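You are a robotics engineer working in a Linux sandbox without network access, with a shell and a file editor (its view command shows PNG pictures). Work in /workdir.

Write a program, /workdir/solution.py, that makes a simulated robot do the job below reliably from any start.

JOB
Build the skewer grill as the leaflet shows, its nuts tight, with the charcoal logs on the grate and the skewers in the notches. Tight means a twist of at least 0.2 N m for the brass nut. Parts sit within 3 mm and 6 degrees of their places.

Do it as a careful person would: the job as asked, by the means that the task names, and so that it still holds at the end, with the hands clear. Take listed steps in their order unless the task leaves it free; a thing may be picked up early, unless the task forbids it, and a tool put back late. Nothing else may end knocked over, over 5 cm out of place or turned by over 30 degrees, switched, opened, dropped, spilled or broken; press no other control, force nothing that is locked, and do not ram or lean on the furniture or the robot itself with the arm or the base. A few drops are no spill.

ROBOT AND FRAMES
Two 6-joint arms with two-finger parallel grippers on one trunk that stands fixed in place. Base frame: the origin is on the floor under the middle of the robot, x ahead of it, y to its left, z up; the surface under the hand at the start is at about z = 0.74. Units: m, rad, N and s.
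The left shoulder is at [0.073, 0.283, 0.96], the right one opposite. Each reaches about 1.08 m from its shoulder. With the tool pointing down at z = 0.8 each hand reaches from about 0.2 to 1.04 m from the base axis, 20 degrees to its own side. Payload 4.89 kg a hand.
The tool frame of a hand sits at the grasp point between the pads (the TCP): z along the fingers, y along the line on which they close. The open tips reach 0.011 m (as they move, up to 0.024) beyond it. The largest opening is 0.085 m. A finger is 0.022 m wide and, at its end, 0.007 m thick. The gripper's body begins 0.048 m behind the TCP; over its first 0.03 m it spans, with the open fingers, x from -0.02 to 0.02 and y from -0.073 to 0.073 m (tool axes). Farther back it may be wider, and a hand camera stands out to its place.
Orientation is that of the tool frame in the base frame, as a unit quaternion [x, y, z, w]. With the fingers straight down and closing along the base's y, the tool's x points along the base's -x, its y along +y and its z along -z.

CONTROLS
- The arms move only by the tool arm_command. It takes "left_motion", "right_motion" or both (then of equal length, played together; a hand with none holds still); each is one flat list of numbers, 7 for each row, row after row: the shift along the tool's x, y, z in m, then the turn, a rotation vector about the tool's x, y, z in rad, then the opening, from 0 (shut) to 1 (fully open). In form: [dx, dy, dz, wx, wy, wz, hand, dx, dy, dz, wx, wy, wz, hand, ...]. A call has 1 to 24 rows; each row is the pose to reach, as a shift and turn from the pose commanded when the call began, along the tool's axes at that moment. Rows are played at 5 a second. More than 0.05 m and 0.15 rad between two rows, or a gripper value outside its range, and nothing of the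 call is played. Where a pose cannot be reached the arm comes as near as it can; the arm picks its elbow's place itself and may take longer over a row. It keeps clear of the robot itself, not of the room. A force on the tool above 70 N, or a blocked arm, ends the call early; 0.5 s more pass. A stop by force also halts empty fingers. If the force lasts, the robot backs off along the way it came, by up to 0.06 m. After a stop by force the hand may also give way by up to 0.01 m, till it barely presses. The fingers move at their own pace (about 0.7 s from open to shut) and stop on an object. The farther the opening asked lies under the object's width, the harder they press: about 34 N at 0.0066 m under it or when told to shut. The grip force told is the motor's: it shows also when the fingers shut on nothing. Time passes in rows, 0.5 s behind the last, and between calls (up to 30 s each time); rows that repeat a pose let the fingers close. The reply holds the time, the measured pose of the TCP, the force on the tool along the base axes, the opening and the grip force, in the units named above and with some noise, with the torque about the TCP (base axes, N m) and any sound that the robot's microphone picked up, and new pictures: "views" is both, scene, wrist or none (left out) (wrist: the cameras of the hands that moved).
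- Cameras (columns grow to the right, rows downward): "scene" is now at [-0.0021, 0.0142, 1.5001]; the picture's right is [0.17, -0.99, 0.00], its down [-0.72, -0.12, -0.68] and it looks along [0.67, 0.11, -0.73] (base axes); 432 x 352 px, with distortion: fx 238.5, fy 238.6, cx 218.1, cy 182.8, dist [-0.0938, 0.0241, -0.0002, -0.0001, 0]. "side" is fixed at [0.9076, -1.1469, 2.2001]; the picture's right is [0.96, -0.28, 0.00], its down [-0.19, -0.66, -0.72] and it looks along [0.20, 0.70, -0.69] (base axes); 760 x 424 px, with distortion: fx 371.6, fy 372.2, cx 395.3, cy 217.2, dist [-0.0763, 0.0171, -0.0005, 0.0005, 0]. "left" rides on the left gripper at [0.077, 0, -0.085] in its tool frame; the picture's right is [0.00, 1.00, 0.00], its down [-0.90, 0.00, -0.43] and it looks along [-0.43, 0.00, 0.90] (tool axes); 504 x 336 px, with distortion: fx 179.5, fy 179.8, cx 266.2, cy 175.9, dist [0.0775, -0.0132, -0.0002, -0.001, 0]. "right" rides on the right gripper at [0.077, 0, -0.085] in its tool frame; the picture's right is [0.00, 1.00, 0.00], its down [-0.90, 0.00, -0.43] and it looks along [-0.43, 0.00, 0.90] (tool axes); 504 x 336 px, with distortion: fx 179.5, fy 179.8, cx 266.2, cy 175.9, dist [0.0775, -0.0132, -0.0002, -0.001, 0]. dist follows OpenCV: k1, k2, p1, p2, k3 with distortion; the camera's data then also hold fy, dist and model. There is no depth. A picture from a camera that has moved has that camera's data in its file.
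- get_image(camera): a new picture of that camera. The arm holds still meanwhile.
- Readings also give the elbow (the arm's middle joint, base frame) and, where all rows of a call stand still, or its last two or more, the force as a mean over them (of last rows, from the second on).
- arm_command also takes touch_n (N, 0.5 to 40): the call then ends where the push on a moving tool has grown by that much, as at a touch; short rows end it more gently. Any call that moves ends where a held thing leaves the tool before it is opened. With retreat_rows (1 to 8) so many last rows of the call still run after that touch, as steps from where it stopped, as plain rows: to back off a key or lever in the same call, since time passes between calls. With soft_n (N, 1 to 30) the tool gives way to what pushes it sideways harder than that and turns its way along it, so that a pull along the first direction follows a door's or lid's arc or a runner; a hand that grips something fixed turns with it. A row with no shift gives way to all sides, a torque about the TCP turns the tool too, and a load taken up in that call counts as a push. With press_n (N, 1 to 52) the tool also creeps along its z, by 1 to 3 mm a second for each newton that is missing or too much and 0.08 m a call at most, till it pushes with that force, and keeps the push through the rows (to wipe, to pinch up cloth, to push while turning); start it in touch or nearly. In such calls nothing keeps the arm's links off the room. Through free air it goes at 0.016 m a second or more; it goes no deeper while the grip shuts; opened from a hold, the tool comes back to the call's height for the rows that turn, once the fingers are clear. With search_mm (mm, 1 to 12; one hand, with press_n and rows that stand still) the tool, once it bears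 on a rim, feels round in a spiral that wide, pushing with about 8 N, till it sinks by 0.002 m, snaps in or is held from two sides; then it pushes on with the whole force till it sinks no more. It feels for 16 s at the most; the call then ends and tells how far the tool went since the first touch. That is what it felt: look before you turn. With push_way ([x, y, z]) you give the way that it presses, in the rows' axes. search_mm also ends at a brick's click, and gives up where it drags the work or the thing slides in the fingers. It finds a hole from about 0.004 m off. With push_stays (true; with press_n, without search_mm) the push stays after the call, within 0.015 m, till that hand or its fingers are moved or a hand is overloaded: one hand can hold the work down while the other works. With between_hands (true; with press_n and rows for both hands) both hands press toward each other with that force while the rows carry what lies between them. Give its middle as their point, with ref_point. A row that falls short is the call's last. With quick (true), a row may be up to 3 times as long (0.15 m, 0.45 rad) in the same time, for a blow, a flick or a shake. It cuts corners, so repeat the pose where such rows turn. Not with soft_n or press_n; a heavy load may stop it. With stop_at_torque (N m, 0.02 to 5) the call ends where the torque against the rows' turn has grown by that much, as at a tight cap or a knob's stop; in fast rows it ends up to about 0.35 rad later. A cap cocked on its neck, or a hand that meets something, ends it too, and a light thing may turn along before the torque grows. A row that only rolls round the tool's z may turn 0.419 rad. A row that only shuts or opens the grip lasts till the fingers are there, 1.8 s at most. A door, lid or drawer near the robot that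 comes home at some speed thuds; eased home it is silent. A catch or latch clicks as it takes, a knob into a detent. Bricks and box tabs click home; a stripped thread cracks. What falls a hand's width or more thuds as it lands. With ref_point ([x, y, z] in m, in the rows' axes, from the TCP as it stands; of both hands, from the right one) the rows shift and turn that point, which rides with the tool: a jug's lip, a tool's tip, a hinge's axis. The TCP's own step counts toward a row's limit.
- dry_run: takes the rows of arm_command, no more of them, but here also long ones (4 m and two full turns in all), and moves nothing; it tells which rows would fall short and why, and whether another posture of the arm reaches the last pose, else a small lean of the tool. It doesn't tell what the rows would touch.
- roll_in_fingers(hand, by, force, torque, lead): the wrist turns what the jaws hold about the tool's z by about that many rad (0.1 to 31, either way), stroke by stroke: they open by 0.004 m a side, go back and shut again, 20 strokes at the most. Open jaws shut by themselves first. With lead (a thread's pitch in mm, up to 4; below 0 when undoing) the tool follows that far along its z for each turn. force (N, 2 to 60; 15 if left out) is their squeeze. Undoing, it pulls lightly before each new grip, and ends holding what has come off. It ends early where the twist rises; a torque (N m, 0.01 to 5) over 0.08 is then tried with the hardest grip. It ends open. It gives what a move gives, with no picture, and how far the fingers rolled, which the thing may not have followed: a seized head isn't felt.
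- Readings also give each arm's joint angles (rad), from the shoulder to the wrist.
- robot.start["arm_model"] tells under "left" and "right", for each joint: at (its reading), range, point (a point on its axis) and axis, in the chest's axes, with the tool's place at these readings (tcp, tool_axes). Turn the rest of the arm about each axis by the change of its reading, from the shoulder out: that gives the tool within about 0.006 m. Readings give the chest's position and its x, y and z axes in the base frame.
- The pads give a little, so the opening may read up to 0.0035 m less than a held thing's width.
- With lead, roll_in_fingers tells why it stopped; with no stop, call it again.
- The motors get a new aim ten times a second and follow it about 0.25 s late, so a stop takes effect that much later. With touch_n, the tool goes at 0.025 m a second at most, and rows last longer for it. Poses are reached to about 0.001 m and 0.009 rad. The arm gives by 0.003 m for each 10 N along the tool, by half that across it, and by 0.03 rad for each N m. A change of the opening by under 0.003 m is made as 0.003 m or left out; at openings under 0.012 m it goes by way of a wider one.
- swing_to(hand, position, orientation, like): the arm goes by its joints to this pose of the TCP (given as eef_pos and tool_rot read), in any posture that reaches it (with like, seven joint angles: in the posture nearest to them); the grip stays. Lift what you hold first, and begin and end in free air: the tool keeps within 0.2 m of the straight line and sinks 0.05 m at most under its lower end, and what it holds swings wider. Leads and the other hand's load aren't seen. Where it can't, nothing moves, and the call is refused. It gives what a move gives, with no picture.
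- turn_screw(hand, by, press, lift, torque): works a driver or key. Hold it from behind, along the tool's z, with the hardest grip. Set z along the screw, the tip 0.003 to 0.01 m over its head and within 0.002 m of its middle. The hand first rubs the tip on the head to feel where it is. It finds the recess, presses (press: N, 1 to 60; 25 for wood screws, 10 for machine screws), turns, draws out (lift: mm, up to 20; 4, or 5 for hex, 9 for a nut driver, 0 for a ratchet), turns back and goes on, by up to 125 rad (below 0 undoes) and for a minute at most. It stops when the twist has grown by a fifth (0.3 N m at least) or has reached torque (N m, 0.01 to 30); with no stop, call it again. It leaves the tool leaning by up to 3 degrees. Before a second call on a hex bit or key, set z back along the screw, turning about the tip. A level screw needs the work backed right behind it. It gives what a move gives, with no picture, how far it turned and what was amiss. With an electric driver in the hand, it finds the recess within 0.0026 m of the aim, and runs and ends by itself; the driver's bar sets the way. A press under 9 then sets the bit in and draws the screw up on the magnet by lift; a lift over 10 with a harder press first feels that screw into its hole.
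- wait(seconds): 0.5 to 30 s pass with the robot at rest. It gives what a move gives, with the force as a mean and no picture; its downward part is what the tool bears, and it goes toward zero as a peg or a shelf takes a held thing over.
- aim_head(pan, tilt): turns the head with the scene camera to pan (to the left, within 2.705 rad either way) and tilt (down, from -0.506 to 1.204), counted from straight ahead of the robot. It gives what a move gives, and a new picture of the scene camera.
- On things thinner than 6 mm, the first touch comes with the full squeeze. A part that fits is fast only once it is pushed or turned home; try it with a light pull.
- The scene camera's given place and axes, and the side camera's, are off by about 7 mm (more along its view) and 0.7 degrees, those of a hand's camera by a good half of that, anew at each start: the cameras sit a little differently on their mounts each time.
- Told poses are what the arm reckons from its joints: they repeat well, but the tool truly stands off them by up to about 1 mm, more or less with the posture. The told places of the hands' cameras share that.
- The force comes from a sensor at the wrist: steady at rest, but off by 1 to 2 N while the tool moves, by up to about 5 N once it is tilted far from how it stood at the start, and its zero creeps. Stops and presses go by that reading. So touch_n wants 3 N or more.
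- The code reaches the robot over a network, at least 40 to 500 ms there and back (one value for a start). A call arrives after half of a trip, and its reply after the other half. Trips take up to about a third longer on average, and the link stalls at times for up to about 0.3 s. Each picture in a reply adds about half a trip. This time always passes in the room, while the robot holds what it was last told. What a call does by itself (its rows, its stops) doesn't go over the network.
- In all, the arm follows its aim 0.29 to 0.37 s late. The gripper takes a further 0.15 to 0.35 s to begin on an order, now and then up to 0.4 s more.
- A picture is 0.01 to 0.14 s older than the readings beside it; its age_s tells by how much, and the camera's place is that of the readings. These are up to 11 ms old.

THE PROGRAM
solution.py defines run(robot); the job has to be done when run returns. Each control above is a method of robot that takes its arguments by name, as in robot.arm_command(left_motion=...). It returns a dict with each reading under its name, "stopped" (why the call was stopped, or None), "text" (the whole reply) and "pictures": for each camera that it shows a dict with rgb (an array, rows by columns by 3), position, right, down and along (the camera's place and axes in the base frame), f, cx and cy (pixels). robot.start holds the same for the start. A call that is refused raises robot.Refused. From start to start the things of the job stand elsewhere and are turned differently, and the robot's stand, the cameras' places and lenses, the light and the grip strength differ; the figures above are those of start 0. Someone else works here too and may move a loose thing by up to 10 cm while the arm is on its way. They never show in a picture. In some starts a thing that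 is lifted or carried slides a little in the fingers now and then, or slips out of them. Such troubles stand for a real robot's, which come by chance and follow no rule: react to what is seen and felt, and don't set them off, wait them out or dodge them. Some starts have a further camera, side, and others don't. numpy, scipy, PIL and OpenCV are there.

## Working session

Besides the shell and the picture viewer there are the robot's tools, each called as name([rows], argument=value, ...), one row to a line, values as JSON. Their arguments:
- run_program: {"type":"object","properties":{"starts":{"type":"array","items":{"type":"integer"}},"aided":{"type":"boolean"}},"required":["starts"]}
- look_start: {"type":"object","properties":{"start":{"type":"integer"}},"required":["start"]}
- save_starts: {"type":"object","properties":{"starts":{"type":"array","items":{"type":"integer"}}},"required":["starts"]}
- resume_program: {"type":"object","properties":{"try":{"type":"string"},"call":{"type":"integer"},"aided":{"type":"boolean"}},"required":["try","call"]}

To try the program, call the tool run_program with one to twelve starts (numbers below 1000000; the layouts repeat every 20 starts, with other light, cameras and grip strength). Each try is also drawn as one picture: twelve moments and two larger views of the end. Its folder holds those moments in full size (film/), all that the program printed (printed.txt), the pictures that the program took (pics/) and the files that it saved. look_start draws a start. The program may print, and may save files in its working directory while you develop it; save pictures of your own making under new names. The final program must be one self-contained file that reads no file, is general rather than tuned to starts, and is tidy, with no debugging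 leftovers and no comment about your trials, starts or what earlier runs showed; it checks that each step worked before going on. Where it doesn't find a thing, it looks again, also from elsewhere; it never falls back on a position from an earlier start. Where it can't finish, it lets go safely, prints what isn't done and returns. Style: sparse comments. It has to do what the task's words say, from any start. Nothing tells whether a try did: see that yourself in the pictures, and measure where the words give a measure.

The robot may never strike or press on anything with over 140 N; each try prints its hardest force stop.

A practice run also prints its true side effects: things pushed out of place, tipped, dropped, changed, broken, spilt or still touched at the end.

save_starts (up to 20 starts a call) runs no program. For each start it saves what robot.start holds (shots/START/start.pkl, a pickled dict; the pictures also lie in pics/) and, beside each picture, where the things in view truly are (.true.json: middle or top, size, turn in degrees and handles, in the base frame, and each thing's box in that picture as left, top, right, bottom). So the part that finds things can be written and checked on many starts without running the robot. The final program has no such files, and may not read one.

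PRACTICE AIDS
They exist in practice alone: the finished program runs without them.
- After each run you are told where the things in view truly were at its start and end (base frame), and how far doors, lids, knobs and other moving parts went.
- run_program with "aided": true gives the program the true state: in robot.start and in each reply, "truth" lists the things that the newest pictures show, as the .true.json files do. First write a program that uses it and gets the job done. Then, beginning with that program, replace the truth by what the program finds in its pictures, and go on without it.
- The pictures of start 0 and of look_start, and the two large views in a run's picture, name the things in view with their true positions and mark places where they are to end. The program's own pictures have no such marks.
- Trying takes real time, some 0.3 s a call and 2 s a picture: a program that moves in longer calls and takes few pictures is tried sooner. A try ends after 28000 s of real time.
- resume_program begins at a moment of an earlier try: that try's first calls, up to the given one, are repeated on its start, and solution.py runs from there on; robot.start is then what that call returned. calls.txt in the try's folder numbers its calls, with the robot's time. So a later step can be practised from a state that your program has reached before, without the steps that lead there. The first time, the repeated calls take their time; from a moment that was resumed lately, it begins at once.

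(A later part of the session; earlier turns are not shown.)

run_program(starts=[0,1,2,3,4,5,6,7,8,9], aided=true)

```text
start 0: the program ran to its end; ended at 86 s after 29 calls; force stops 0; side effects: none; picture: runs/005_start0/film.png
truly, at the start (base frame, m): skewer grill frame middle [0.811, 0.079, 0.793], turned 90.0 degrees; long firebrick middle [0.542, 0.346, 0.77], turned 80.0 degrees; long firebrick middle [0.602, 0.462, 0.77], turned 91.0 degrees; long firebrick middle [0.664, 0.363, 0.77], turned 67.0 degrees; long firebrick middle [0.828, 0.353, 0.77], turned -136.0 degrees; short firebrick middle [0.543, 0.581, 0.77], turned 92.0 degrees; short firebrick middle [0.786, 0.584, 0.77], turned 78.0 degrees; fire grate middle [0.689, -0.155, 0.749], turned -3.0 degrees; charcoal log middle [0.696, 0.473, 0.754], turned 90.0 degrees; charcoal log middle [0.753, 0.471, 0.754], turned -32.0 degrees; charcoal log middle [0.934, 0.337, 0.754], turned -35.0 degrees; notched rail middle [0.516, 0.091, 0.751], turned -88.0 degrees; notched rail middle [0.565, 0.084, 0.751], turned -89.0 degrees; chicken skewer middle [0.734, -0.244, 0.759], turned -93.0 degrees; chicken skewer middle [0.731, -0.295, 0.759], turned -92.0 degrees; chicken skewer middle [0.728, -0.346, 0.759], turned -95.0 degrees
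truly, at the end (base frame, m): skewer grill frame middle [0.811, 0.079, 0.793], turned 90.0 degrees; long firebrick middle [0.542, 0.346, 0.77], turned 80.0 degrees; long firebrick middle [0.602, 0.462, 0.77], turned 91.0 degrees; long firebrick middle [0.664, 0.363, 0.77], turned 67.0 degrees; long firebrick middle [0.828, 0.353, 0.77], turned -136.0 degrees; short firebrick middle [0.543, 0.581, 0.77], turned 92.0 degrees; short firebrick middle [0.786, 0.584, 0.77], turned 78.0 degrees; fire grate middle [0.689, -0.155, 0.749], turned -3.0 degrees; charcoal log middle [0.696, 0.473, 0.754], turned 90.0 degrees; charcoal log middle [0.753, 0.471, 0.754], turned -32.0 degrees; charcoal log middle [0.934, 0.337, 0.754], turned -35.0 degrees; notched rail middle [0.516, 0.091, 0.751], turned -88.0 degrees; notched rail middle [0.565, 0.084, 0.751], turned -89.0 degrees; chicken skewer middle [0.734, -0.244, 0.759], turned -93.0 degrees; chicken skewer middle [0.731, -0.295, 0.759], turned -92.0 degrees; chicken skewer middle [0.728, -0.346, 0.759], turned -95.0 degrees
left  t 1.3 err [-0.5  0.   0.1] [0. 0. 0.] None
right  t 1.3 err [-0.1  0.4  0.2] [2. 0. 0.] None
left survey t 4.3 err [-0.1  0.3 -0.1] [2. 0. 0.] None
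right survey t 4.3 err [-0.2  0.2  0.3] [4. 0. 0.] None
left survey t 6.5 err [-0.4  0.1 -0.5] [ 2. -2.  0.] None
right survey t 6.5 err [0.1 0.2 0. ] [ 2. -2.  0.] None
left survey t 9.0 err [-0.5  0.4  0. ] [-2.3 -1.1  2.3] None
right survey t 9.0 err [-0.4  0.4 -0.1] [ 2.1 -1.2  2.7] None
left survey t 12.7 err [ 0.2  0.3 -0.2] [-0.8 -1.8 -1. ] None
right survey t 12.7 err [0.2 0.4 0. ] [ 2.8 -3.5 -1. ] None
left survey t 15.2 err [-0.1  0.2 -0.3] [-2.7  3.1  0.1] None
right survey t 15.2 err [-0.7  0.2  0.2] [-1.7 -1.6 -0. ] None
left survey t 18.6 err [-0.1 -0.3 -0.3] [-2.2 -1.4 -1.8] None
right survey t 18.6 err [0.1 0.4 0.2] [ 1.6 -2.1 -4.1] None
left survey t 22.5 err [-0.2 -0.5  0.3] [-0.1 -3.2  2.5] None
right survey t 22.5 err [0.2 0.  0.1] [ 3.  -0.5  1.4] None
left survey t 25.8 err [-0.5  0.1  0.1] [-3.9 -0.6 -0.7] None
right survey t 25.8 err [-0.3  0.1  0.1] [-4.3  3.3  1.3] None
{'name': 'skewer grill frame', 'centre': [0.811, 0.079, 0.793], 'size': [0.295, 0.141, 0.106], 'yaw': 90.0, 'tilt': 0, 'foot_top_z': [0.74, 0.846]}
left  t 28.8 err [-0.2  0.2 -0.2] [2. 4. 2.] None
right  t 28.8 err [-0.7  0.7  0.3] [ 0.  4. -2.] None
right  t 32.8 err [-0.4  0.6  0.2] [-2.  2. -2.] None
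right frame t 34.4 err [0.  0.2 0. ] [-2.  2. -2.] None
right frame t 36.0 err [-0.1  0.6  0.2] [-2.  2. -2.] None
right frame t 39.5 err [-0.4  0.1  0.1] [ 0.   0.  -2.8] None
right frame t 42.7 err [-0.3  0.4  0.1] [ 2.  -0.2  4.3] None
right frame t 50.6 err [-0.1  0.4  0.5] [-1.7  1.  -1.8] None
right  t 54.8 err [-0.8  0.3  0.3] [2. 0. 2.] None
left  t 58.2 err [-0.1 -0.3 -0.4] [4. 2. 2.] None
left frame t 59.8 err [-0.3  0.  -0.4] [2. 2. 2.] None
left frame t 61.3 err [-0.5 -0.8 -0.1] [4. 4. 2.] None
left frame t 64.8 err [-0.2 -0.1  0.1] [-2.8  5.7  2.8] None
left frame t 68.0 err [-0.6 -0.6 -0.1] [-2.2  1.8 -0.3] None
left frame t 75.9 err [-0.1 -0.3 -0.2] [-1.   1.7  1.8] None
left part t 78.5 err [-0.5 -0.2  0.4] [ 0.  2. -4.] None
left part t 81.0 err [-0.3  0.1 -0.5] [ 0.  0. -4.] None
left part t 82.8 err [-0.4 -0.2  0.1] [-2.  4. -4.] None
left  t 85.5 err [-0.6 -0.2  0. ] [-2.  4. -4.] None
real 95.54203128814697

start 1: the program ran to its end; ended at 96 s after 29 calls; force stops 0; side effects: none; picture: runs/005_start1/film.png
truly, at the start (base frame, m): skewer grill frame middle [0.81, 0.14, 0.793], turned -90.0 degrees; long firebrick middle [0.593, 0.46, 0.77], turned 90.0 degrees; long firebrick middle [0.854, 0.374, 0.77], turned -5.0 degrees; long firebrick middle [0.962, 0.372, 0.77], turned -76.0 degrees; long firebrick middle [0.693, 0.282, 0.77], turned 76.0 degrees; short firebrick middle [0.733, 0.615, 0.77], turned 36.0 degrees; short firebrick middle [0.701, 0.399, 0.77], turned -21.0 degrees; fire grate middle [0.742, -0.074, 0.749], turned 0.0 degrees; charcoal log middle [0.707, 0.517, 0.754], turned 97.0 degrees; charcoal log middle [0.784, 0.486, 0.754], turned -47.0 degrees; charcoal log middle [0.972, 0.499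, 0.754], turned -54.0 degrees; notched rail middle [0.586, 0.157, 0.751], turned -96.0 degrees; notched rail middle [0.639, 0.14, 0.751], turned -90.0 degrees; chicken skewer middle [0.862, -0.18, 0.759], turned -103.0 degrees; chicken skewer middle [0.851, -0.23, 0.759], turned -101.0 degrees; chicken skewer middle [0.839, -0.28, 0.759], turned -105.0 degrees
truly, at the end (base frame, m): skewer grill frame middle [0.81, 0.14, 0.793], turned -90.0 degrees; long firebrick middle [0.593, 0.46, 0.77], turned 90.0 degrees; long firebrick middle [0.854, 0.374, 0.77], turned -5.0 degrees; long firebrick middle [0.962, 0.372, 0.77], turned -76.0 degrees; long firebrick middle [0.693, 0.282, 0.77], turned 76.0 degrees; short firebrick middle [0.733, 0.615, 0.77], turned 36.0 degrees; short firebrick middle [0.701, 0.399, 0.77], turned -21.0 degrees; fire grate middle [0.742, -0.074, 0.749], turned 0.0 degrees; charcoal log middle [0.707, 0.517, 0.754], turned 97.0 degrees; charcoal log middle [0.784, 0.486, 0.754], turned -47.0 degrees; charcoal log middle [0.972, 0.499, 0.754], turned -54.0 degrees; notched rail middle [0.586, 0.157, 0.751], turned -96.0 degrees; notched rail middle [0.639, 0.14, 0.751], turned -90.0 degrees; chicken skewer middle [0.862, -0.18, 0.759], turned -103.0 degrees; chicken skewer middle [0.851, -0.23, 0.759], turned -101.0 degrees; chicken skewer middle [0.839, -0.28, 0.759], turned -105.0 degrees
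left  t 1.5 err [0.1 0.1 0.2] [0. 0. 0.] None
right  t 1.5 err [-0.3  0.1 -0.1] [2. 0. 0.] None
left survey t 4.5 err [ 0.  -0.4  0.3] [0. 0. 0.] None
right survey t 4.5 err [0.1 0.  0. ] [2. 0. 0.] None
left survey t 7.1 err [-0.2  0.3 -0.4] [ 0. -2.  0.] None
right survey t 7.1 err [-0.3  0.5 -0.1] [ 2. -2.  0.] None
left survey t 10.1 err [-0.5  0.5 -0.3] [-4.3 -1.8  4. ] None
right survey t 10.1 err [-0.4  0.6  0.2] [-5.1 -0.   3.9] None
left survey t 14.2 err [-0.3  0.6 -0.4] [-1.8  0.8 -1. ] None
right survey t 14.2 err [-0.3  0.4  0. ] [-0.8 -1.8 -1. ] None
left survey t 17.3 err [-0.2  0.5 -0.1] [ 3.   2.5 -0.7] None
right survey t 17.3 err [-0.2  0.1  0.3] [ 0.  -0.1 -1.1] None
left survey t 21.1 err [-0.1 -0.1 -0.1] [-2.7 -3.3 -3.8] None
right survey t 21.1 err [ 0.3 -0.   0.1] [-1.6  2.5 -3.9] None
left survey t 25.4 err [-0.2  0.   0.4] [ 0.7  2.6 -1.6] None
right survey t 25.4 err [-0.1  0.   0. ] [-1.4 -1.7  2.3] None
left survey t 29.2 err [-0.1 -0.1  0.2] [ 2.  -2.6  0.3] None
right survey t 29.2 err [ 0.   0.1 -0.2] [-0.7 -2.9  3.9] None
{'name': 'skewer grill frame', 'centre': [0.81, 0.14, 0.793], 'size': [0.295, 0.141, 0.106], 'yaw': -90.0, 'tilt': 0, 'foot_top_z': [0.74, 0.846]}
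left  t 32.6 err [-0.3  0.3  0.3] [-2.  2.  0.] None
right  t 32.6 err [-0.8  0.4 -0.4] [4. 2. 0.] None
right  t 37.0 err [-0.4  0.6  0.1] [2. 0. 0.] None
right frame t 38.9 err [ 0.2 -0.  -0.3] [ 4.  0. -2.] None
right frame t 40.7 err [-0.8  0.1 -0.6] [2. 2. 0.] None
right frame t 44.5 err [-0.5  0.4  0.2] [ 2.8  2.8 -2.8] None
right frame t 48.1 err [-0.2  0.2  0.1] [ 4.  -0.3  2.3] None
right frame t 56.5 err [ 0.2 -0.   0.1] [ 1.7 -1.  -1.8] None
right  t 61.4 err [-0.5  0.3  0.3] [-2.  2. -2.] None
left  t 65.0 err [-0.1  0.   0.4] [0. 0. 0.] None
left frame t 66.8 err [-0.7 -0.   0.1] [0. 0. 0.] None
left frame t 68.6 err [-0.6 -0.1  0.4] [0. 0. 0.] None
left frame t 72.4 err [ 0.2  0.2 -0.2] [-0.   2.8  2.8] None
left frame t 76.0 err [0.2 0.1 0.4] [-2.3  3.8 -2.3] None
left frame t 84.6 err [-0.3  0.6  0. ] [ 0.7  2.7 -1.7] None
left part t 87.7 err [-0.5  0.3  0.8] [2. 4. 2.] None
left part t 90.2 err [-0.2 -0.9  0.4] [4. 2. 2.] None
left part t 92.8 err [-0.5  0.  -0.1] [2. 2. 2.] None
left  t 95.8 err [-0.4  0.2  0.2] [2. 4. 2.] None
real 96.98729825019836

start 2: the program ran to its end; ended at 86 s after 29 calls; force stops 0; side effects: none; picture: runs/005_start2/film.png
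truly, at the start (base frame, m): skewer grill frame middle [0.71, -0.06, 0.793], turned -90.0 degrees; long firebrick middle [0.475, 0.393, 0.77], turned 109.0 degrees; long firebrick middle [0.874, 0.126, 0.77], turned -41.0 degrees; long firebrick middle [0.649, 0.204, 0.77], turned -116.0 degrees; long firebrick middle [0.741, 0.165, 0.77], turned 95.0 degrees; short firebrick middle [0.56, 0.211, 0.77], turned 103.0 degrees; short firebrick middle [0.641, 0.417, 0.77], turned 48.0 degrees; fire grate middle [0.642, -0.277, 0.749], turned -4.0 degrees; charcoal log middle [0.637, 0.309, 0.754], turned 87.0 degrees; charcoal log middle [0.797, 0.232, 0.754], turned -53.0 degrees; charcoal log middle [0.845, 0.346, 0.754], turned -22.0 degrees; notched rail middle [0.47, -0.096, 0.751], turned -88.0 degrees; notched rail middle [0.535, -0.066, 0.751], turned -90.0 degrees; chicken skewer middle [0.698, -0.409, 0.759], turned -114.0 degrees; chicken skewer middle [0.677, -0.455, 0.759], turned -112.0 degrees; chicken skewer middle [0.657, -0.502, 0.759], turned -116.0 degrees
truly, at the end (base frame, m): skewer grill frame middle [0.71, -0.06, 0.793], turned -90.0 degrees; long firebrick middle [0.475, 0.393, 0.77], turned 109.0 degrees; long firebrick middle [0.874, 0.126, 0.77], turned -41.0 degrees; long firebrick middle [0.649, 0.204, 0.77], turned -116.0 degrees; long firebrick middle [0.741, 0.165, 0.77], turned 95.0 degrees; short firebrick middle [0.56, 0.211, 0.77], turned 103.0 degrees; short firebrick middle [0.641, 0.417, 0.77], turned 48.0 degrees; fire grate middle [0.642, -0.277, 0.749], turned -4.0 degrees; charcoal log middle [0.637, 0.309, 0.754], turned 87.0 degrees; charcoal log middle [0.797, 0.232, 0.754], turned -53.0 degrees; charcoal log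 middle [0.845, 0.346, 0.754], turned -22.0 degrees; notched rail middle [0.47, -0.096, 0.751], turned -88.0 degrees; notched rail middle [0.535, -0.066, 0.751], turned -90.0 degrees; chicken skewer middle [0.698, -0.409, 0.759], turned -114.0 degrees; chicken skewer middle [0.677, -0.455, 0.759], turned -112.0 degrees; chicken skewer middle [0.657, -0.502, 0.759], turned -116.0 degrees
left  t 1.4 err [ 0.  -0.2  0.1] [0. 0. 0.] None
right  t 1.4 err [0.  0.2 0.5] [0. 0. 0.] None
left survey t 3.4 err [-0.2  0.   0. ] [0. 0. 0.] None
right survey t 3.4 err [0.  0.  0.1] [2. 0. 0.] None
left survey t 5.6 err [-0.4  0.  -0.2] [0. 0. 0.] None
right survey t 5.6 err [0.4 0.  0. ] [ 0. -2.  0.] None
left survey t 8.2 err [-0.6  0.2 -0.4] [ 0.3 -2.   2.6] None
right survey t 8.2 err [ 0.1  0.  -0.2] [-3.  -3.6 -0.4] None
left survey t 12.0 err [-0.6  0.  -0.1] [5.3 1.9 1.7] None
right survey t 12.0 err [-0.2 -0.1  0. ] [ 5.3  1.9 -2.8] None
left survey t 14.5 err [-0.3  0.2  0. ] [ 2.8 -0.3 -0.7] None
right survey t 14.5 err [0.  0.1 0.1] [ 1.6 -1.6 -3.7] None
left survey t 17.9 err [-0.4  0.  -0.2] [-5.7 -0.6  2.4] None
right survey t 17.9 err [0.2 0.3 0.1] [-3.8 -0.9  2.3] None
left survey t 21.9 err [-0.5  0.  -0.2] [-2.3  2.8  1. ] None
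right survey t 21.9 err [ 0.  -0.2  0.3] [ 3.  -0.5  1.4] None
left survey t 25.2 err [ 0.  -0.4 -0.1] [-2.3 -2.6  1.6] None
right survey t 25.2 err [-0.2  0.3 -0.1] [-0.3 -2.6  2. ] None
{'name': 'skewer grill frame', 'centre': [0.71, -0.06, 0.793], 'size': [0.295, 0.141, 0.106], 'yaw': -90.0, 'tilt': 0, 'foot_top_z': [0.74, 0.846]}
left  t 28.2 err [-0.1 -0.7 -0.1] [2. 2. 2.] None
right  t 28.2 err [ 0.  -0.1  0.2] [ 4. -2.  2.] None
right  t 31.6 err [-0.5  0.6 -0.2] [ 2. -4.  2.] None
right frame t 33.3 err [-0.1 -0.3  0.2] [ 2. -4.  2.] None
right frame t 34.8 err [-0.3  0.1 -0.2] [ 2. -2.  2.] None
right frame t 38.3 err [-0.2 -0.3 -0.1] [ 2.8  2.8 -2.8] None
right frame t 41.6 err [0.3 0.3 0. ] [ 4.  -0.3  2.3] None
right frame t 49.5 err [ 0.5 -0.3  0.1] [ 1.   1.7 -1.8] None
right  t 53.2 err [0.  0.1 0.5] [2. 4. 0.] None
left  t 57.1 err [-0.8 -0.5 -0.2] [ 2. -2.  2.] None
left frame t 58.7 err [-0.2 -0.   0. ] [ 2. -2.  2.] None
left frame t 60.2 err [-0.7 -0.2 -0.3] [2. 0. 2.] None
left frame t 63.7 err [-0.9 -0.2  0.3] [-1.4  1.4  1.4] None
left frame t 67.0 err [-0.3 -0.   0. ] [-2.  -0.2 -2.3] None
left frame t 75.0 err [-0.7 -0.1  0. ] [0.7 2.7 0. ] None
left part t 78.1 err [-0.2 -0.4  0.1] [4. 0. 0.] None
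left part t 80.9 err [-0.4 -0.4 -0.4] [2. 2. 0.] None
left part t 82.8 err [-0.8 -0.3  0.1] [0. 2. 0.] None
left  t 85.9 err [-0.4  0.2  0.2] [0. 2. 0.] None
real 97.47773051261902

start 3: the program ran to its end; ended at 81 s after 29 calls; force stops 0; side effects: none; picture: runs/005_start3/film.png
truly, at the start (base frame, m): skewer grill frame middle [0.653, -0.021, 0.793], turned -84.0 degrees; long firebrick middle [0.469, 0.319, 0.77], turned 65.0 degrees; long firebrick middle [0.563, 0.208, 0.77], turned -30.0 degrees; long firebrick middle [0.91, 0.281, 0.77], turned 103.0 degrees; long firebrick middle [0.797, 0.227, 0.77], turned 11.0 degrees; short firebrick middle [0.627, 0.304, 0.77], turned 3.0 degrees; short firebrick middle [0.605, 0.464, 0.77], turned -108.0 degrees; fire grate middle [0.582, -0.224, 0.749], turned 2.0 degrees; charcoal log middle [0.545, 0.409, 0.754], turned 82.0 degrees; charcoal log middle [0.663, 0.364, 0.754], turned -47.0 degrees; charcoal log middle [0.786, 0.316, 0.754], turned -81.0 degrees; notched rail middle [0.407, -0.003, 0.751], turned 85.0 degrees; notched rail middle [0.463, 0.089, 0.751], turned -90.0 degrees; chicken skewer middle [0.649, -0.332, 0.759], turned -77.0 degrees; chicken skewer middle [0.661, -0.382, 0.759], turned -75.0 degrees; chicken skewer middle [0.672, -0.431, 0.759], turned -78.0 degrees
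truly, at the end (base frame, m): skewer grill frame middle [0.653, -0.021, 0.793], turned -84.0 degrees; long firebrick middle [0.469, 0.319, 0.77], turned 65.0 degrees; long firebrick middle [0.563, 0.208, 0.77], turned -30.0 degrees; long firebrick middle [0.91, 0.281, 0.77], turned 103.0 degrees; long firebrick middle [0.797, 0.227, 0.77], turned 11.0 degrees; short firebrick middle [0.627, 0.304, 0.77], turned 3.0 degrees; short firebrick middle [0.605, 0.464, 0.77], turned -108.0 degrees; fire grate middle [0.582, -0.224, 0.749], turned 2.0 degrees; charcoal log middle [0.545, 0.409, 0.754], turned 82.0 degrees; charcoal log middle [0.663, 0.364, 0.754], turned -47.0 degrees; charcoal log middle [0.786, 0.316, 0.754], turned -81.0 degrees; notched rail middle [0.407, -0.003, 0.751], turned 85.0 degrees; notched rail middle [0.463, 0.089, 0.751], turned -90.0 degrees; chicken skewer middle [0.649, -0.332, 0.759], turned -77.0 degrees; chicken skewer middle [0.661, -0.382, 0.759], turned -75.0 degrees; chicken skewer middle [0.672, -0.431, 0.759], turned -78.0 degrees
left  t 1.3 err [ 0.  -0.5 -0.5] [0. 0. 0.] None
right  t 1.3 err [-0.4  0.   0.1] [0. 0. 0.] None
left survey t 3.2 err [-0.5 -0.2  0.2] [0. 0. 0.] None
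right survey t 3.2 err [-0.2 -0.4  0. ] [2. 0. 0.] None
left survey t 5.2 err [ 0.3  0.1 -0.6] [ 0. -2.  0.] None
right survey t 5.2 err [ 0.5  0.3 -0.2] [ 0. -2.  0.] None
left survey t 7.7 err [-0.2 -0.2  0.1] [-5.  -0.1  2.1] None
right survey t 7.7 err [-0.3  0.  -0.2] [-1.5 -2.9  2.4] None
left survey t 11.3 err [ 0.1  0.2 -0.1] [0.  0.  1.7] None
right survey t 11.3 err [ 0.1 -0.1  0. ] [ 0.8  1.8 -2.8] None
left survey t 13.7 err [-0.4 -0.3  0.3] [-1.7 -1.6 -0. ] None
right survey t 13.7 err [ 0.1  0.5 -0.4] [-3.5  1.5 -6. ] None
left survey t 16.9 err [-0.5 -0.1  0.1] [ 2.1 -0.1 -2.2] None
right survey t 16.9 err [-0.2 -0.   0.4] [-0.   0.2 -4. ] None
left survey t 20.7 err [ 0.  -0.3  0.3] [-1.   1.3  1.1] None
right survey t 20.7 err [-0.1  0.1  0.1] [ 3.  -0.5  1.4] None
left survey t 23.9 err [ 0.1 -0.6 -0.3] [ 0.3 -2.6 -2. ] None
right survey t 23.9 err [ 0.1 -0.1  0.1] [ 0.7 -0.6 -3.9] None
{'name': 'skewer grill frame', 'centre': [0.653, -0.021, 0.793], 'size': [0.295, 0.141, 0.106], 'yaw': -84.0, 'tilt': 0, 'foot_top_z': [0.74, 0.846]}
left  t 26.7 err [-0.2 -0.6  0.1] [-2.  4.  0.] None
right  t 26.7 err [-0.4  0.3  0. ] [ 0.  0. -2.] None
right  t 30.0 err [-0.2  0.3 -0.6] [-4. -2. -2.] None
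right frame t 31.5 err [-0.1 -0.3  0.1] [-2. -2. -2.] None
right frame t 32.8 err [ 0.   0.2 -0.3] [-4.  0. -2.] None
right frame t 36.2 err [0.3 0.1 0.2] [0.  2.8 2.8] None
right frame t 39.3 err [0.  0.5 0.2] [ 2.3  3.8 -1.7] None
right frame t 47.0 err [-0.3 -0.4 -0.2] [ 0.  0. -0.] None
right  t 50.5 err [-0.8  0.7 -0.2] [2. 2. 0.] None
left  t 54.2 err [-0.4 -0.4  0.5] [-2.  2.  0.] None
left frame t 55.7 err [-0.2  0.   0. ] [-2.  2.  0.] None
left frame t 57.0 err [-0.7 -0.5 -0.2] [0. 2. 0.] None
left frame t 60.4 err [-0.3 -0.2  0.1] [-4.2  4.2  1.4] None
left frame t 63.5 err [-0.2 -0.6 -0.1] [-2.2  1.8 -2.3] None
left frame t 71.2 err [0.2 0.1 0.1] [-1.   1.7 -2.7] None
left part t 73.8 err [-0.5 -0.3  0.2] [ 2.  0. -4.] None
left part t 76.3 err [-0.1 -0.6  0.2] [ 4. -2. -4.] None
left part t 78.6 err [-0.3 -0.4  0.4] [ 2.  2. -4.] None
left  t 81.0 err [ 0.1 -0.7  0.1] [ 4.  0. -4.] None
real 87.46118545532227

start 4: the program ran to its end; ended at 83 s after 29 calls; force stops 0; side effects: none; picture: runs/005_start4/film.png
truly, at the start (base frame, m): skewer grill frame middle [0.668, -0.064, 0.793], turned -87.0 degrees; long firebrick middle [0.546, 0.191, 0.77], turned 172.0 degrees; long firebrick middle [0.537, 0.126, 0.77], turned -175.0 degrees; long firebrick middle [0.861, 0.188, 0.77], turned -96.0 degrees; long firebrick middle [0.899, 0.384, 0.77], turned -54.0 degrees; short firebrick middle [0.512, 0.28, 0.77], turned 140.0 degrees; short firebrick middle [0.427, 0.201, 0.77], turned -90.0 degrees; fire grate middle [0.572, -0.276, 0.749], turned 3.0 degrees; charcoal log middle [0.598, 0.347, 0.754], turned 97.0 degrees; charcoal log middle [0.662, 0.322, 0.754], turned -46.0 degrees; charcoal log middle [0.771, 0.343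, 0.754], turned -55.0 degrees; notched rail middle [0.42, -0.014, 0.751], turned -86.0 degrees; notched rail middle [0.496, -0.06, 0.751], turned -97.0 degrees; chicken skewer middle [0.519, -0.397, 0.759], turned -71.0 degrees; chicken skewer middle [0.536, -0.445, 0.759], turned -69.0 degrees; chicken skewer middle [0.553, -0.493, 0.759], turned -72.0 degrees
truly, at the end (base frame, m): skewer grill frame middle [0.668, -0.064, 0.793], turned -87.0 degrees; long firebrick middle [0.546, 0.191, 0.77], turned 172.0 degrees; long firebrick middle [0.537, 0.126, 0.77], turned -175.0 degrees; long firebrick middle [0.861, 0.188, 0.77], turned -96.0 degrees; long firebrick middle [0.899, 0.384, 0.77], turned -54.0 degrees; short firebrick middle [0.512, 0.28, 0.77], turned 140.0 degrees; short firebrick middle [0.427, 0.201, 0.77], turned -90.0 degrees; fire grate middle [0.572, -0.276, 0.749], turned 3.0 degrees; charcoal log middle [0.598, 0.347, 0.754], turned 97.0 degrees; charcoal log middle [0.662, 0.322, 0.754], turned -46.0 degrees; charcoal log middle [0.771, 0.343, 0.754], turned -55.0 degrees; notched rail middle [0.42, -0.014, 0.751], turned -86.0 degrees; notched rail middle [0.496, -0.06, 0.751], turned -97.0 degrees; chicken skewer middle [0.519, -0.397, 0.759], turned -71.0 degrees; chicken skewer middle [0.536, -0.445, 0.759], turned -69.0 degrees; chicken skewer middle [0.553, -0.493, 0.759], turned -72.0 degrees
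left  t 1.4 err [-0.5  0.  -0.2] [0. 0. 0.] None
right  t 1.4 err [ 0.2  0.2 -0.3] [-4.  2.  0.] None
left survey t 3.1 err [-0.2 -0.3 -0.5] [0. 0. 0.] None
right survey t 3.1 err [ 0.5  0.3 -0.2] [-4.  2.  0.] None
left survey t 5.2 err [-0.4  0.2 -0.8] [ 0. -2.  0.] None
right survey t 5.2 err [ 0.   0.6 -0.4] [-4.  0.  0.] None
left survey t 7.6 err [ 0.   0.9 -0.3] [-3.4 -3.6  4. ] None
right survey t 7.6 err [-0.3  0.3  0. ] [ 0.2 -2.   4.4] None
left survey t 11.3 err [-0.4  0.4  0. ] [-1.8  0.8 -1. ] None
right survey t 11.3 err [-0.2  0.3 -0.4] [1.7 3.6 1.7] None
left survey t 13.8 err [-0.1  0.1 -0.2] [ 3.5 -2.1  3.5] None
right survey t 13.8 err [0.  0.4 0.1] [-0.4 -3.1  0.1] None
left survey t 17.0 err [-0.4 -0.2  0.3] [-1.3  0.7  4. ] None
right survey t 17.0 err [ 0.5  0.2 -0.1] [3.3 3.9 3.6] None
left survey t 20.9 err [-0.3 -0.2  0.1] [ 6.1 -0.7 -1.1] None
right survey t 20.9 err [ 0.1  0.  -0.4] [ 0.2 -0.3  1.2] None
left survey t 24.2 err [-0.6 -0.3 -0.5] [3.6 1.3 2.7] None
right survey t 24.2 err [ 0.   0.2 -0.5] [-0.7 -2.6  3.9] None
{'name': 'skewer grill frame', 'centre': [0.668, -0.064, 0.793], 'size': [0.295, 0.141, 0.106], 'yaw': -87.0, 'tilt': 0, 'foot_top_z': [0.74, 0.846]}
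left  t 27.0 err [-0.4 -0.1 -0.1] [-2.  2.  2.] None
right  t 27.0 err [-0.4 -0.2  0. ] [ 4. -2. -2.] None
right  t 30.2 err [-0.2 -0.1 -0.2] [ 2. -4. -2.] None
right frame t 31.8 err [-0.3 -0.2  0. ] [ 4. -4. -2.] None
right frame t 33.2 err [-0.1 -0.1  0.3] [ 2. -2. -2.] None
right frame t 36.6 err [-0.1  0.1 -0.6] [-1.4  1.4  0. ] None
right frame t 39.8 err [ 0.1  0.5 -0.4] [ 2.  -0.2 -3.7] None
right frame t 47.6 err [ 0.   0.  -0.2] [-0.7  2.7  2.7] None
right  t 51.0 err [-0.4  0.2  0.1] [ 2. -2.  2.] None
left  t 54.8 err [-0.2 -0.5 -0.6] [-2.  0.  2.] None
left frame t 56.3 err [-0.2 -0.  -0.5] [-2.  0.  2.] None
left frame t 57.8 err [-0.3 -0.2  0.3] [-2.  2.  2.] None
left frame t 61.2 err [-0.4 -0.  -0.2] [-1.4  4.2  2.8] None
left frame t 64.4 err [-0.3  0.2  0.4] [ 0.   0.  -2.3] None
left frame t 72.2 err [-0.3 -0.1 -0.2] [1.7 1.  0. ] None
left part t 74.8 err [-0.3  0.4 -0.1] [-2.  0. -4.] None
left part t 77.7 err [-0.4  0.1 -0.6] [ 0. -4. -2.] None
left part t 80.1 err [-0.7 -0.1 -0.1] [ 0.  0. -2.] None
left  t 82.9 err [-0.4  0.1 -0.2] [ 0.  0. -2.] None
real 76.18731689453125

start 5: the program ran to its end; ended at 81 s after 29 calls; force stops 0; side effects: none; picture: runs/005_start5/film.png
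truly, at the start (base frame, m): skewer grill frame middle [0.71, 0.09, 0.793], turned -90.0 degrees; long firebrick middle [0.557, 0.411, 0.77], turned -110.0 degrees; long firebrick middle [0.598, 0.19, 0.77], turned 111.0 degrees; long firebrick middle [0.662, 0.35, 0.77], turned 83.0 degrees; long firebrick middle [0.803, 0.364, 0.77], turned -126.0 degrees; short firebrick middle [0.481, 0.507, 0.77], turned 60.0 degrees; short firebrick middle [0.453, 0.235, 0.77], turned 101.0 degrees; fire grate middle [0.622, -0.125, 0.749], turned -5.0 degrees; charcoal log middle [0.645, 0.471, 0.754], turned 84.0 degrees; charcoal log middle [0.711, 0.507, 0.754], turned -57.0 degrees; charcoal log middle [0.804, 0.487, 0.754], turned -62.0 degrees; notched rail middle [0.5, 0.085, 0.751], turned -91.0 degrees; notched rail middle [0.539, 0.09, 0.751], turned -90.0 degrees; chicken skewer middle [0.622, -0.249, 0.759], turned -71.0 degrees; chicken skewer middle [0.638, -0.297, 0.759], turned -69.0 degrees; chicken skewer middle [0.655, -0.345, 0.759], turned -73.0 degrees
truly, at the end (base frame, m): skewer grill frame middle [0.71, 0.09, 0.793], turned -90.0 degrees; long firebrick middle [0.557, 0.411, 0.77], turned -110.0 degrees; long firebrick middle [0.598, 0.19, 0.77], turned 111.0 degrees; long firebrick middle [0.662, 0.35, 0.77], turned 83.0 degrees; long firebrick middle [0.803, 0.364, 0.77], turned -126.0 degrees; short firebrick middle [0.481, 0.507, 0.77], turned 60.0 degrees; short firebrick middle [0.453, 0.235, 0.77], turned 101.0 degrees; fire grate middle [0.622, -0.125, 0.749], turned -5.0 degrees; charcoal log middle [0.645, 0.471, 0.754], turned 84.0 degrees; charcoal log middle [0.711, 0.507, 0.754], turned -57.0 degrees; charcoal log middle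 [0.804, 0.487, 0.754], turned -62.0 degrees; notched rail middle [0.5, 0.085, 0.751], turned -91.0 degrees; notched rail middle [0.539, 0.09, 0.751], turned -90.0 degrees; chicken skewer middle [0.622, -0.249, 0.759], turned -71.0 degrees; chicken skewer middle [0.638, -0.297, 0.759], turned -69.0 degrees; chicken skewer middle [0.655, -0.345, 0.759], turned -73.0 degrees
left  t 1.1 err [-0.4 -0.3  0. ] [ 4. -4.  2.] None
right  t 1.1 err [0.1 0.3 0.2] [0. 0. 0.] None
left survey t 3.2 err [ 0.1 -0.3 -0.2] [ 6. -2.  2.] None
right survey t 3.2 err [-0.4  0.   0.2] [2. 2. 0.] None
left survey t 5.2 err [-0.3  0.4  0. ] [2. 0. 2.] None
right survey t 5.2 err [0.1 0.7 0.2] [ 0. -2.  0.] None
left survey t 7.7 err [0.1 0.2 0.3] [ 1.6 -3.8 -1.8] None
right survey t 7.7 err [-0.5 -0.4  0.4] [-1.1  1.7 -0.2] None
left survey t 11.3 err [0.1 0.6 0.2] [0.8 1.8 1.7] None
right survey t 11.3 err [0.3 0.4 0.7] [-4.5 -0.1  1.7] None
left survey t 13.7 err [-0.6 -0.2 -0.4] [-1.6  1.4  1.5] None
right survey t 13.7 err [-0.9 -0.2  0.3] [ 4.5  0.8 -2.1] None
left survey t 16.9 err [-0.3  0.2 -0.3] [ 2.3 -0.1 -0.2] None
right survey t 16.9 err [0.2 0.2 0.5] [ 0.5  2.2 -2.1] None
left survey t 20.7 err [-0.1 -0.3  0.4] [ 0.2 -0.3  1.2] None
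right survey t 20.7 err [0.3 0.  0.2] [-1.5 -1.6  3.9] None
left survey t 23.9 err [ 0.  -0.5  0. ] [-2.  -2.6 -0.3] None
right survey t 23.9 err [-0.3  0.2 -0.1] [-3.9 -2.6 -0.7] None
{'name': 'skewer grill frame', 'centre': [0.71, 0.09, 0.793], 'size': [0.295, 0.141, 0.106], 'yaw': -90.0, 'tilt': 0, 'foot_top_z': [0.74, 0.846]}
left  t 26.7 err [ 0.2 -0.2 -0.2] [-4. -4.  2.] None
right  t 26.7 err [-1.1  0.   0.1] [-2.  0.  0.] None
right  t 30.6 err [-0.4  0.6 -0.4] [-4. -2.  0.] None
right frame t 32.1 err [-0.2  0.2  0.3] [-4.  0.  0.] None
right frame t 33.4 err [-0.6  0.5 -0.1] [-4.  0.  0.] None
right frame t 36.8 err [-0.1 -0.2  0.4] [1.4 4.2 0. ] None
right frame t 39.9 err [0.2 0.3 0.7] [ 0.2  2.  -1.7] None
right frame t 47.6 err [-0.1  0.   0.7] [ 1.7 -1.  -0. ] None
right  t 51.8 err [-0.3  0.1  0. ] [ 2.  2. -6.] None
left  t 54.9 err [-0.1 -0.3  0.2] [ 2. -2.  2.] None
left frame t 56.4 err [-0.6 -0.2 -0.1] [ 2. -2.  2.] None
left frame t 57.7 err [-0.4 -0.1  0.5] [2. 0. 2.] None
left frame t 61.1 err [ 0.1 -0.5 -0.1] [-2.8 -0.  -2.8] None
left frame t 64.2 err [ 0.  -0.5  0.2] [-0.2  2.   1.7] None
left frame t 71.9 err [ 0.2 -0.2 -0.1] [-1.   1.7  0. ] None
left part t 74.4 err [-0.6  0.  -0.2] [ 0. -2.  0.] None
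left part t 76.5 err [ 0.1 -0.3  0.2] [ 0. -2. -2.] None
left part t 78.5 err [-0.3  0.   0.3] [-2.  0.  0.] None
left  t 81.0 err [-0.4 -0.3 -0.2] [-4.  0.  0.] None
real 76.99596333503723

start 6: the program ran to its end; ended at 87 s after 29 calls; force stops 0; side effects: none; picture: runs/005_start6/film.png
truly, at the start (base frame, m): skewer grill frame middle [0.751, 0.123, 0.793], turned 91.0 degrees; long firebrick middle [0.498, 0.461, 0.77], turned -62.0 degrees; long firebrick middle [0.583, 0.503, 0.77], turned -96.0 degrees; long firebrick middle [0.765, 0.583, 0.77], turned -159.0 degrees; long firebrick middle [0.638, 0.319, 0.77], turned -85.0 degrees; short firebrick middle [0.557, 0.624, 0.77], turned -49.0 degrees; short firebrick middle [0.826, 0.36, 0.77], turned -20.0 degrees; fire grate middle [0.644, -0.124, 0.749], turned 1.0 degrees; charcoal log middle [0.638, 0.467, 0.754], turned 101.0 degrees; charcoal log middle [0.718, 0.386, 0.754], turned -43.0 degrees; charcoal log middle [0.785, 0.461, 0.754], turned -47.0 degrees; notched rail middle [0.487, 0.111, 0.751], turned -94.0 degrees; notched rail middle [0.539, 0.09, 0.751], turned -90.0 degrees; chicken skewer middle [0.675, -0.229, 0.759], turned -109.0 degrees; chicken skewer middle [0.659, -0.277, 0.759], turned -107.0 degrees; chicken skewer middle [0.643, -0.326, 0.759], turned -110.0 degrees
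truly, at the end (base frame, m): skewer grill frame middle [0.751, 0.123, 0.793], turned 91.0 degrees; long firebrick middle [0.498, 0.461, 0.77], turned -62.0 degrees; long firebrick middle [0.583, 0.503, 0.77], turned -96.0 degrees; long firebrick middle [0.765, 0.583, 0.77], turned -159.0 degrees; long firebrick middle [0.638, 0.319, 0.77], turned -85.0 degrees; short firebrick middle [0.557, 0.624, 0.77], turned -49.0 degrees; short firebrick middle [0.826, 0.36, 0.77], turned -20.0 degrees; fire grate middle [0.644, -0.124, 0.749], turned 1.0 degrees; charcoal log middle [0.638, 0.467, 0.754], turned 101.0 degrees; charcoal log middle [0.718, 0.386, 0.754], turned -43.0 degrees; charcoal log middle [0.785, 0.461, 0.754], turned -47.0 degrees; notched rail middle [0.487, 0.111, 0.751], turned -94.0 degrees; notched rail middle [0.539, 0.09, 0.751], turned -90.0 degrees; chicken skewer middle [0.675, -0.229, 0.759], turned -109.0 degrees; chicken skewer middle [0.659, -0.277, 0.759], turned -107.0 degrees; chicken skewer middle [0.643, -0.326, 0.759], turned -110.0 degrees
left  t 1.1 err [ 0.1 -0.2  0.2] [ 2. -2. -2.] None
right  t 1.1 err [ 0.   0.1 -0.3] [ 0. -2.  2.] None
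left survey t 3.7 err [ 0.5  0.  -0.4] [ 2. -2. -2.] None
right survey t 3.7 err [-0.1 -0.5  0. ] [4. 0. 0.] None
left survey t 6.0 err [ 0.   0.4 -0.5] [ 2. -2. -2.] None
right survey t 6.0 err [-0.2  0.1  0.4] [ 2. -2.  2.] None
left survey t 8.6 err [-0.7  0.2  0. ] [ 3.  -3.   2.8] None
right survey t 8.6 err [0. 0. 0.] [ 1.9  0.7 -4.5] None
left survey t 12.3 err [-0.3  0.2 -0.4] [ 0.8  1.8 -1. ] None
right survey t 12.3 err [ 0.  -0.1 -0.3] [-1.   2.7 -1. ] None
left survey t 14.8 err [-0.2  0.4  0.3] [-0.3 -5.8 -2.7] None
right survey t 14.8 err [-0.2  0.2  0.1] [-4.3 -1.1 -1.7] None
left survey t 18.2 err [ 0.  -0.2 -0.4] [-3.3  4.8 -3.7] None
right survey t 18.2 err [0.  0.2 0.4] [ 3.   3.9 -0.3] None
left survey t 22.1 err [-0.2 -0.2  0.4] [-0.8  1.3 -1.7] None
right survey t 22.1 err [0.1 0.4 0. ] [ 2.2  1.1 -4.3] None
left survey t 25.4 err [ 0.3 -0.4 -0.2] [ 4.3  1.3 -1.3] None
right survey t 25.4 err [ 0.1  0.2 -0.4] [ 0.  -0.6  0. ] None
{'name': 'skewer grill frame', 'centre': [0.751, 0.123, 0.793], 'size': [0.295, 0.141, 0.106], 'yaw': 91.0, 'tilt': 0, 'foot_top_z': [0.74, 0.846]}
left  t 28.4 err [-0.2 -0.2  0.3] [-2.  4.  0.] None
right  t 28.4 err [-0.7  0.6  0.1] [0. 2. 0.] None
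right  t 32.5 err [-0.2 -0.  -0.2] [-4. -2.  0.] None
right frame t 34.1 err [ 0.5 -0.2 -0.3] [-2. -2.  0.] None
right frame t 35.7 err [ 0.2  0.  -0.2] [-2.  0.  0.] None
right frame t 39.2 err [-0.1 -0.1  0. ] [-1.4  1.4  0. ] None
right frame t 42.4 err [0.1 0.1 0.2] [ 0.3  4.  -1.7] None
right frame t 50.3 err [-0.3 -0.1  0.3] [-3.5  2.   2.7] None
right  t 54.8 err [-0.1  0.4  0.1] [2. 6. 0.] None
left  t 58.8 err [-0.4  1.1 -0.3] [0. 2. 0.] None
left frame t 61.2 err [-0.4 -0.1 -0.3] [0. 2. 0.] None
left frame t 62.7 err [-0.3  0.2  0.1] [2. 2. 0.] None
left frame t 66.1 err [-0.2 -0.1 -0.2] [ 0.  -2.8 -0. ] None
left frame t 69.4 err [-0.1  0.2  0.3] [-1.8 -2.2  1.7] None
left frame t 77.2 err [ 0.2 -0.1 -0.1] [-1.   1.7  0. ] None
left part t 79.8 err [-0.6  0.   0.3] [ 0. -2. -2.] None
left part t 81.9 err [-0.4  0.1  0.1] [ 2. -4. -2.] None
left part t 83.8 err [-0.4 -0.2  0.4] [ 0. -2. -2.] None
left  t 86.4 err [-0.1  0.2  0.1] [ 0. -2. -2.] None
real 98.78013300895691

start 7: the program ran to its end; ended at 82 s after 29 calls; force stops 0; side effects: none; picture: runs/005_start7/film.png
truly, at the start (base frame, m): skewer grill frame middle [0.663, 0.044, 0.793], turned -91.0 degrees; long firebrick middle [0.476, 0.474, 0.77], turned 137.0 degrees; long firebrick middle [0.516, 0.32, 0.77], turned -109.0 degrees; long firebrick middle [0.41, 0.276, 0.77], turned -100.0 degrees; long firebrick middle [0.686, 0.525, 0.77], turned -16.0 degrees; short firebrick middle [0.743, 0.32, 0.77], turned -98.0 degrees; short firebrick middle [0.629, 0.29, 0.77], turned -109.0 degrees; fire grate middle [0.686, -0.164, 0.749], turned -5.0 degrees; charcoal log middle [0.567, 0.451, 0.754], turned 87.0 degrees; charcoal log middle [0.63, 0.393, 0.754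], turned -61.0 degrees; charcoal log middle [0.838, 0.29, 0.754], turned -41.0 degrees; notched rail middle [0.427, 0.044, 0.751], turned -93.0 degrees; notched rail middle [0.474, 0.087, 0.751], turned -90.0 degrees; chicken skewer middle [0.569, -0.283, 0.759], turned -84.0 degrees; chicken skewer middle [0.574, -0.334, 0.759], turned -82.0 degrees; chicken skewer middle [0.579, -0.384, 0.759], turned -86.0 degrees
truly, at the end (base frame, m): skewer grill frame middle [0.663, 0.044, 0.793], turned -91.0 degrees; long firebrick middle [0.476, 0.474, 0.77], turned 137.0 degrees; long firebrick middle [0.516, 0.32, 0.77], turned -109.0 degrees; long firebrick middle [0.41, 0.276, 0.77], turned -100.0 degrees; long firebrick middle [0.686, 0.525, 0.77], turned -16.0 degrees; short firebrick middle [0.743, 0.32, 0.77], turned -98.0 degrees; short firebrick middle [0.629, 0.29, 0.77], turned -109.0 degrees; fire grate middle [0.686, -0.164, 0.749], turned -5.0 degrees; charcoal log middle [0.567, 0.451, 0.754], turned 87.0 degrees; charcoal log middle [0.63, 0.393, 0.754], turned -61.0 degrees; charcoal log middle [0.838, 0.29, 0.754], turned -41.0 degrees; notched rail middle [0.427, 0.044, 0.751], turned -93.0 degrees; notched rail middle [0.474, 0.087, 0.751], turned -90.0 degrees; chicken skewer middle [0.569, -0.283, 0.759], turned -84.0 degrees; chicken skewer middle [0.574, -0.334, 0.759], turned -82.0 degrees; chicken skewer middle [0.579, -0.384, 0.759], turned -86.0 degrees
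left  t 1.3 err [-0.2 -0.4  0.1] [0. 2. 2.] None
right  t 1.3 err [0.  0.  0.6] [0. 0. 0.] None
left survey t 3.9 err [ 0.5  0.  -0.3] [0. 2. 2.] None
right survey t 3.9 err [-0.4 -0.4 -0.2] [2. 0. 0.] None
left survey t 5.9 err [-0.3 -0.1 -0.2] [0. 0. 2.] None
right survey t 5.9 err [-0.3  0.3  0.2] [ 0. -2.  0.] None
left survey t 8.3 err [ 0.   0.4 -0.2] [-2.9  0.8 -0.4] None
right survey t 8.3 err [-0.4  0.1  0.3] [ 3.  -3.   2.8] None
left survey t 11.9 err [ 0.   0.  -0.1] [ 1.8 -0.8  1.7] None
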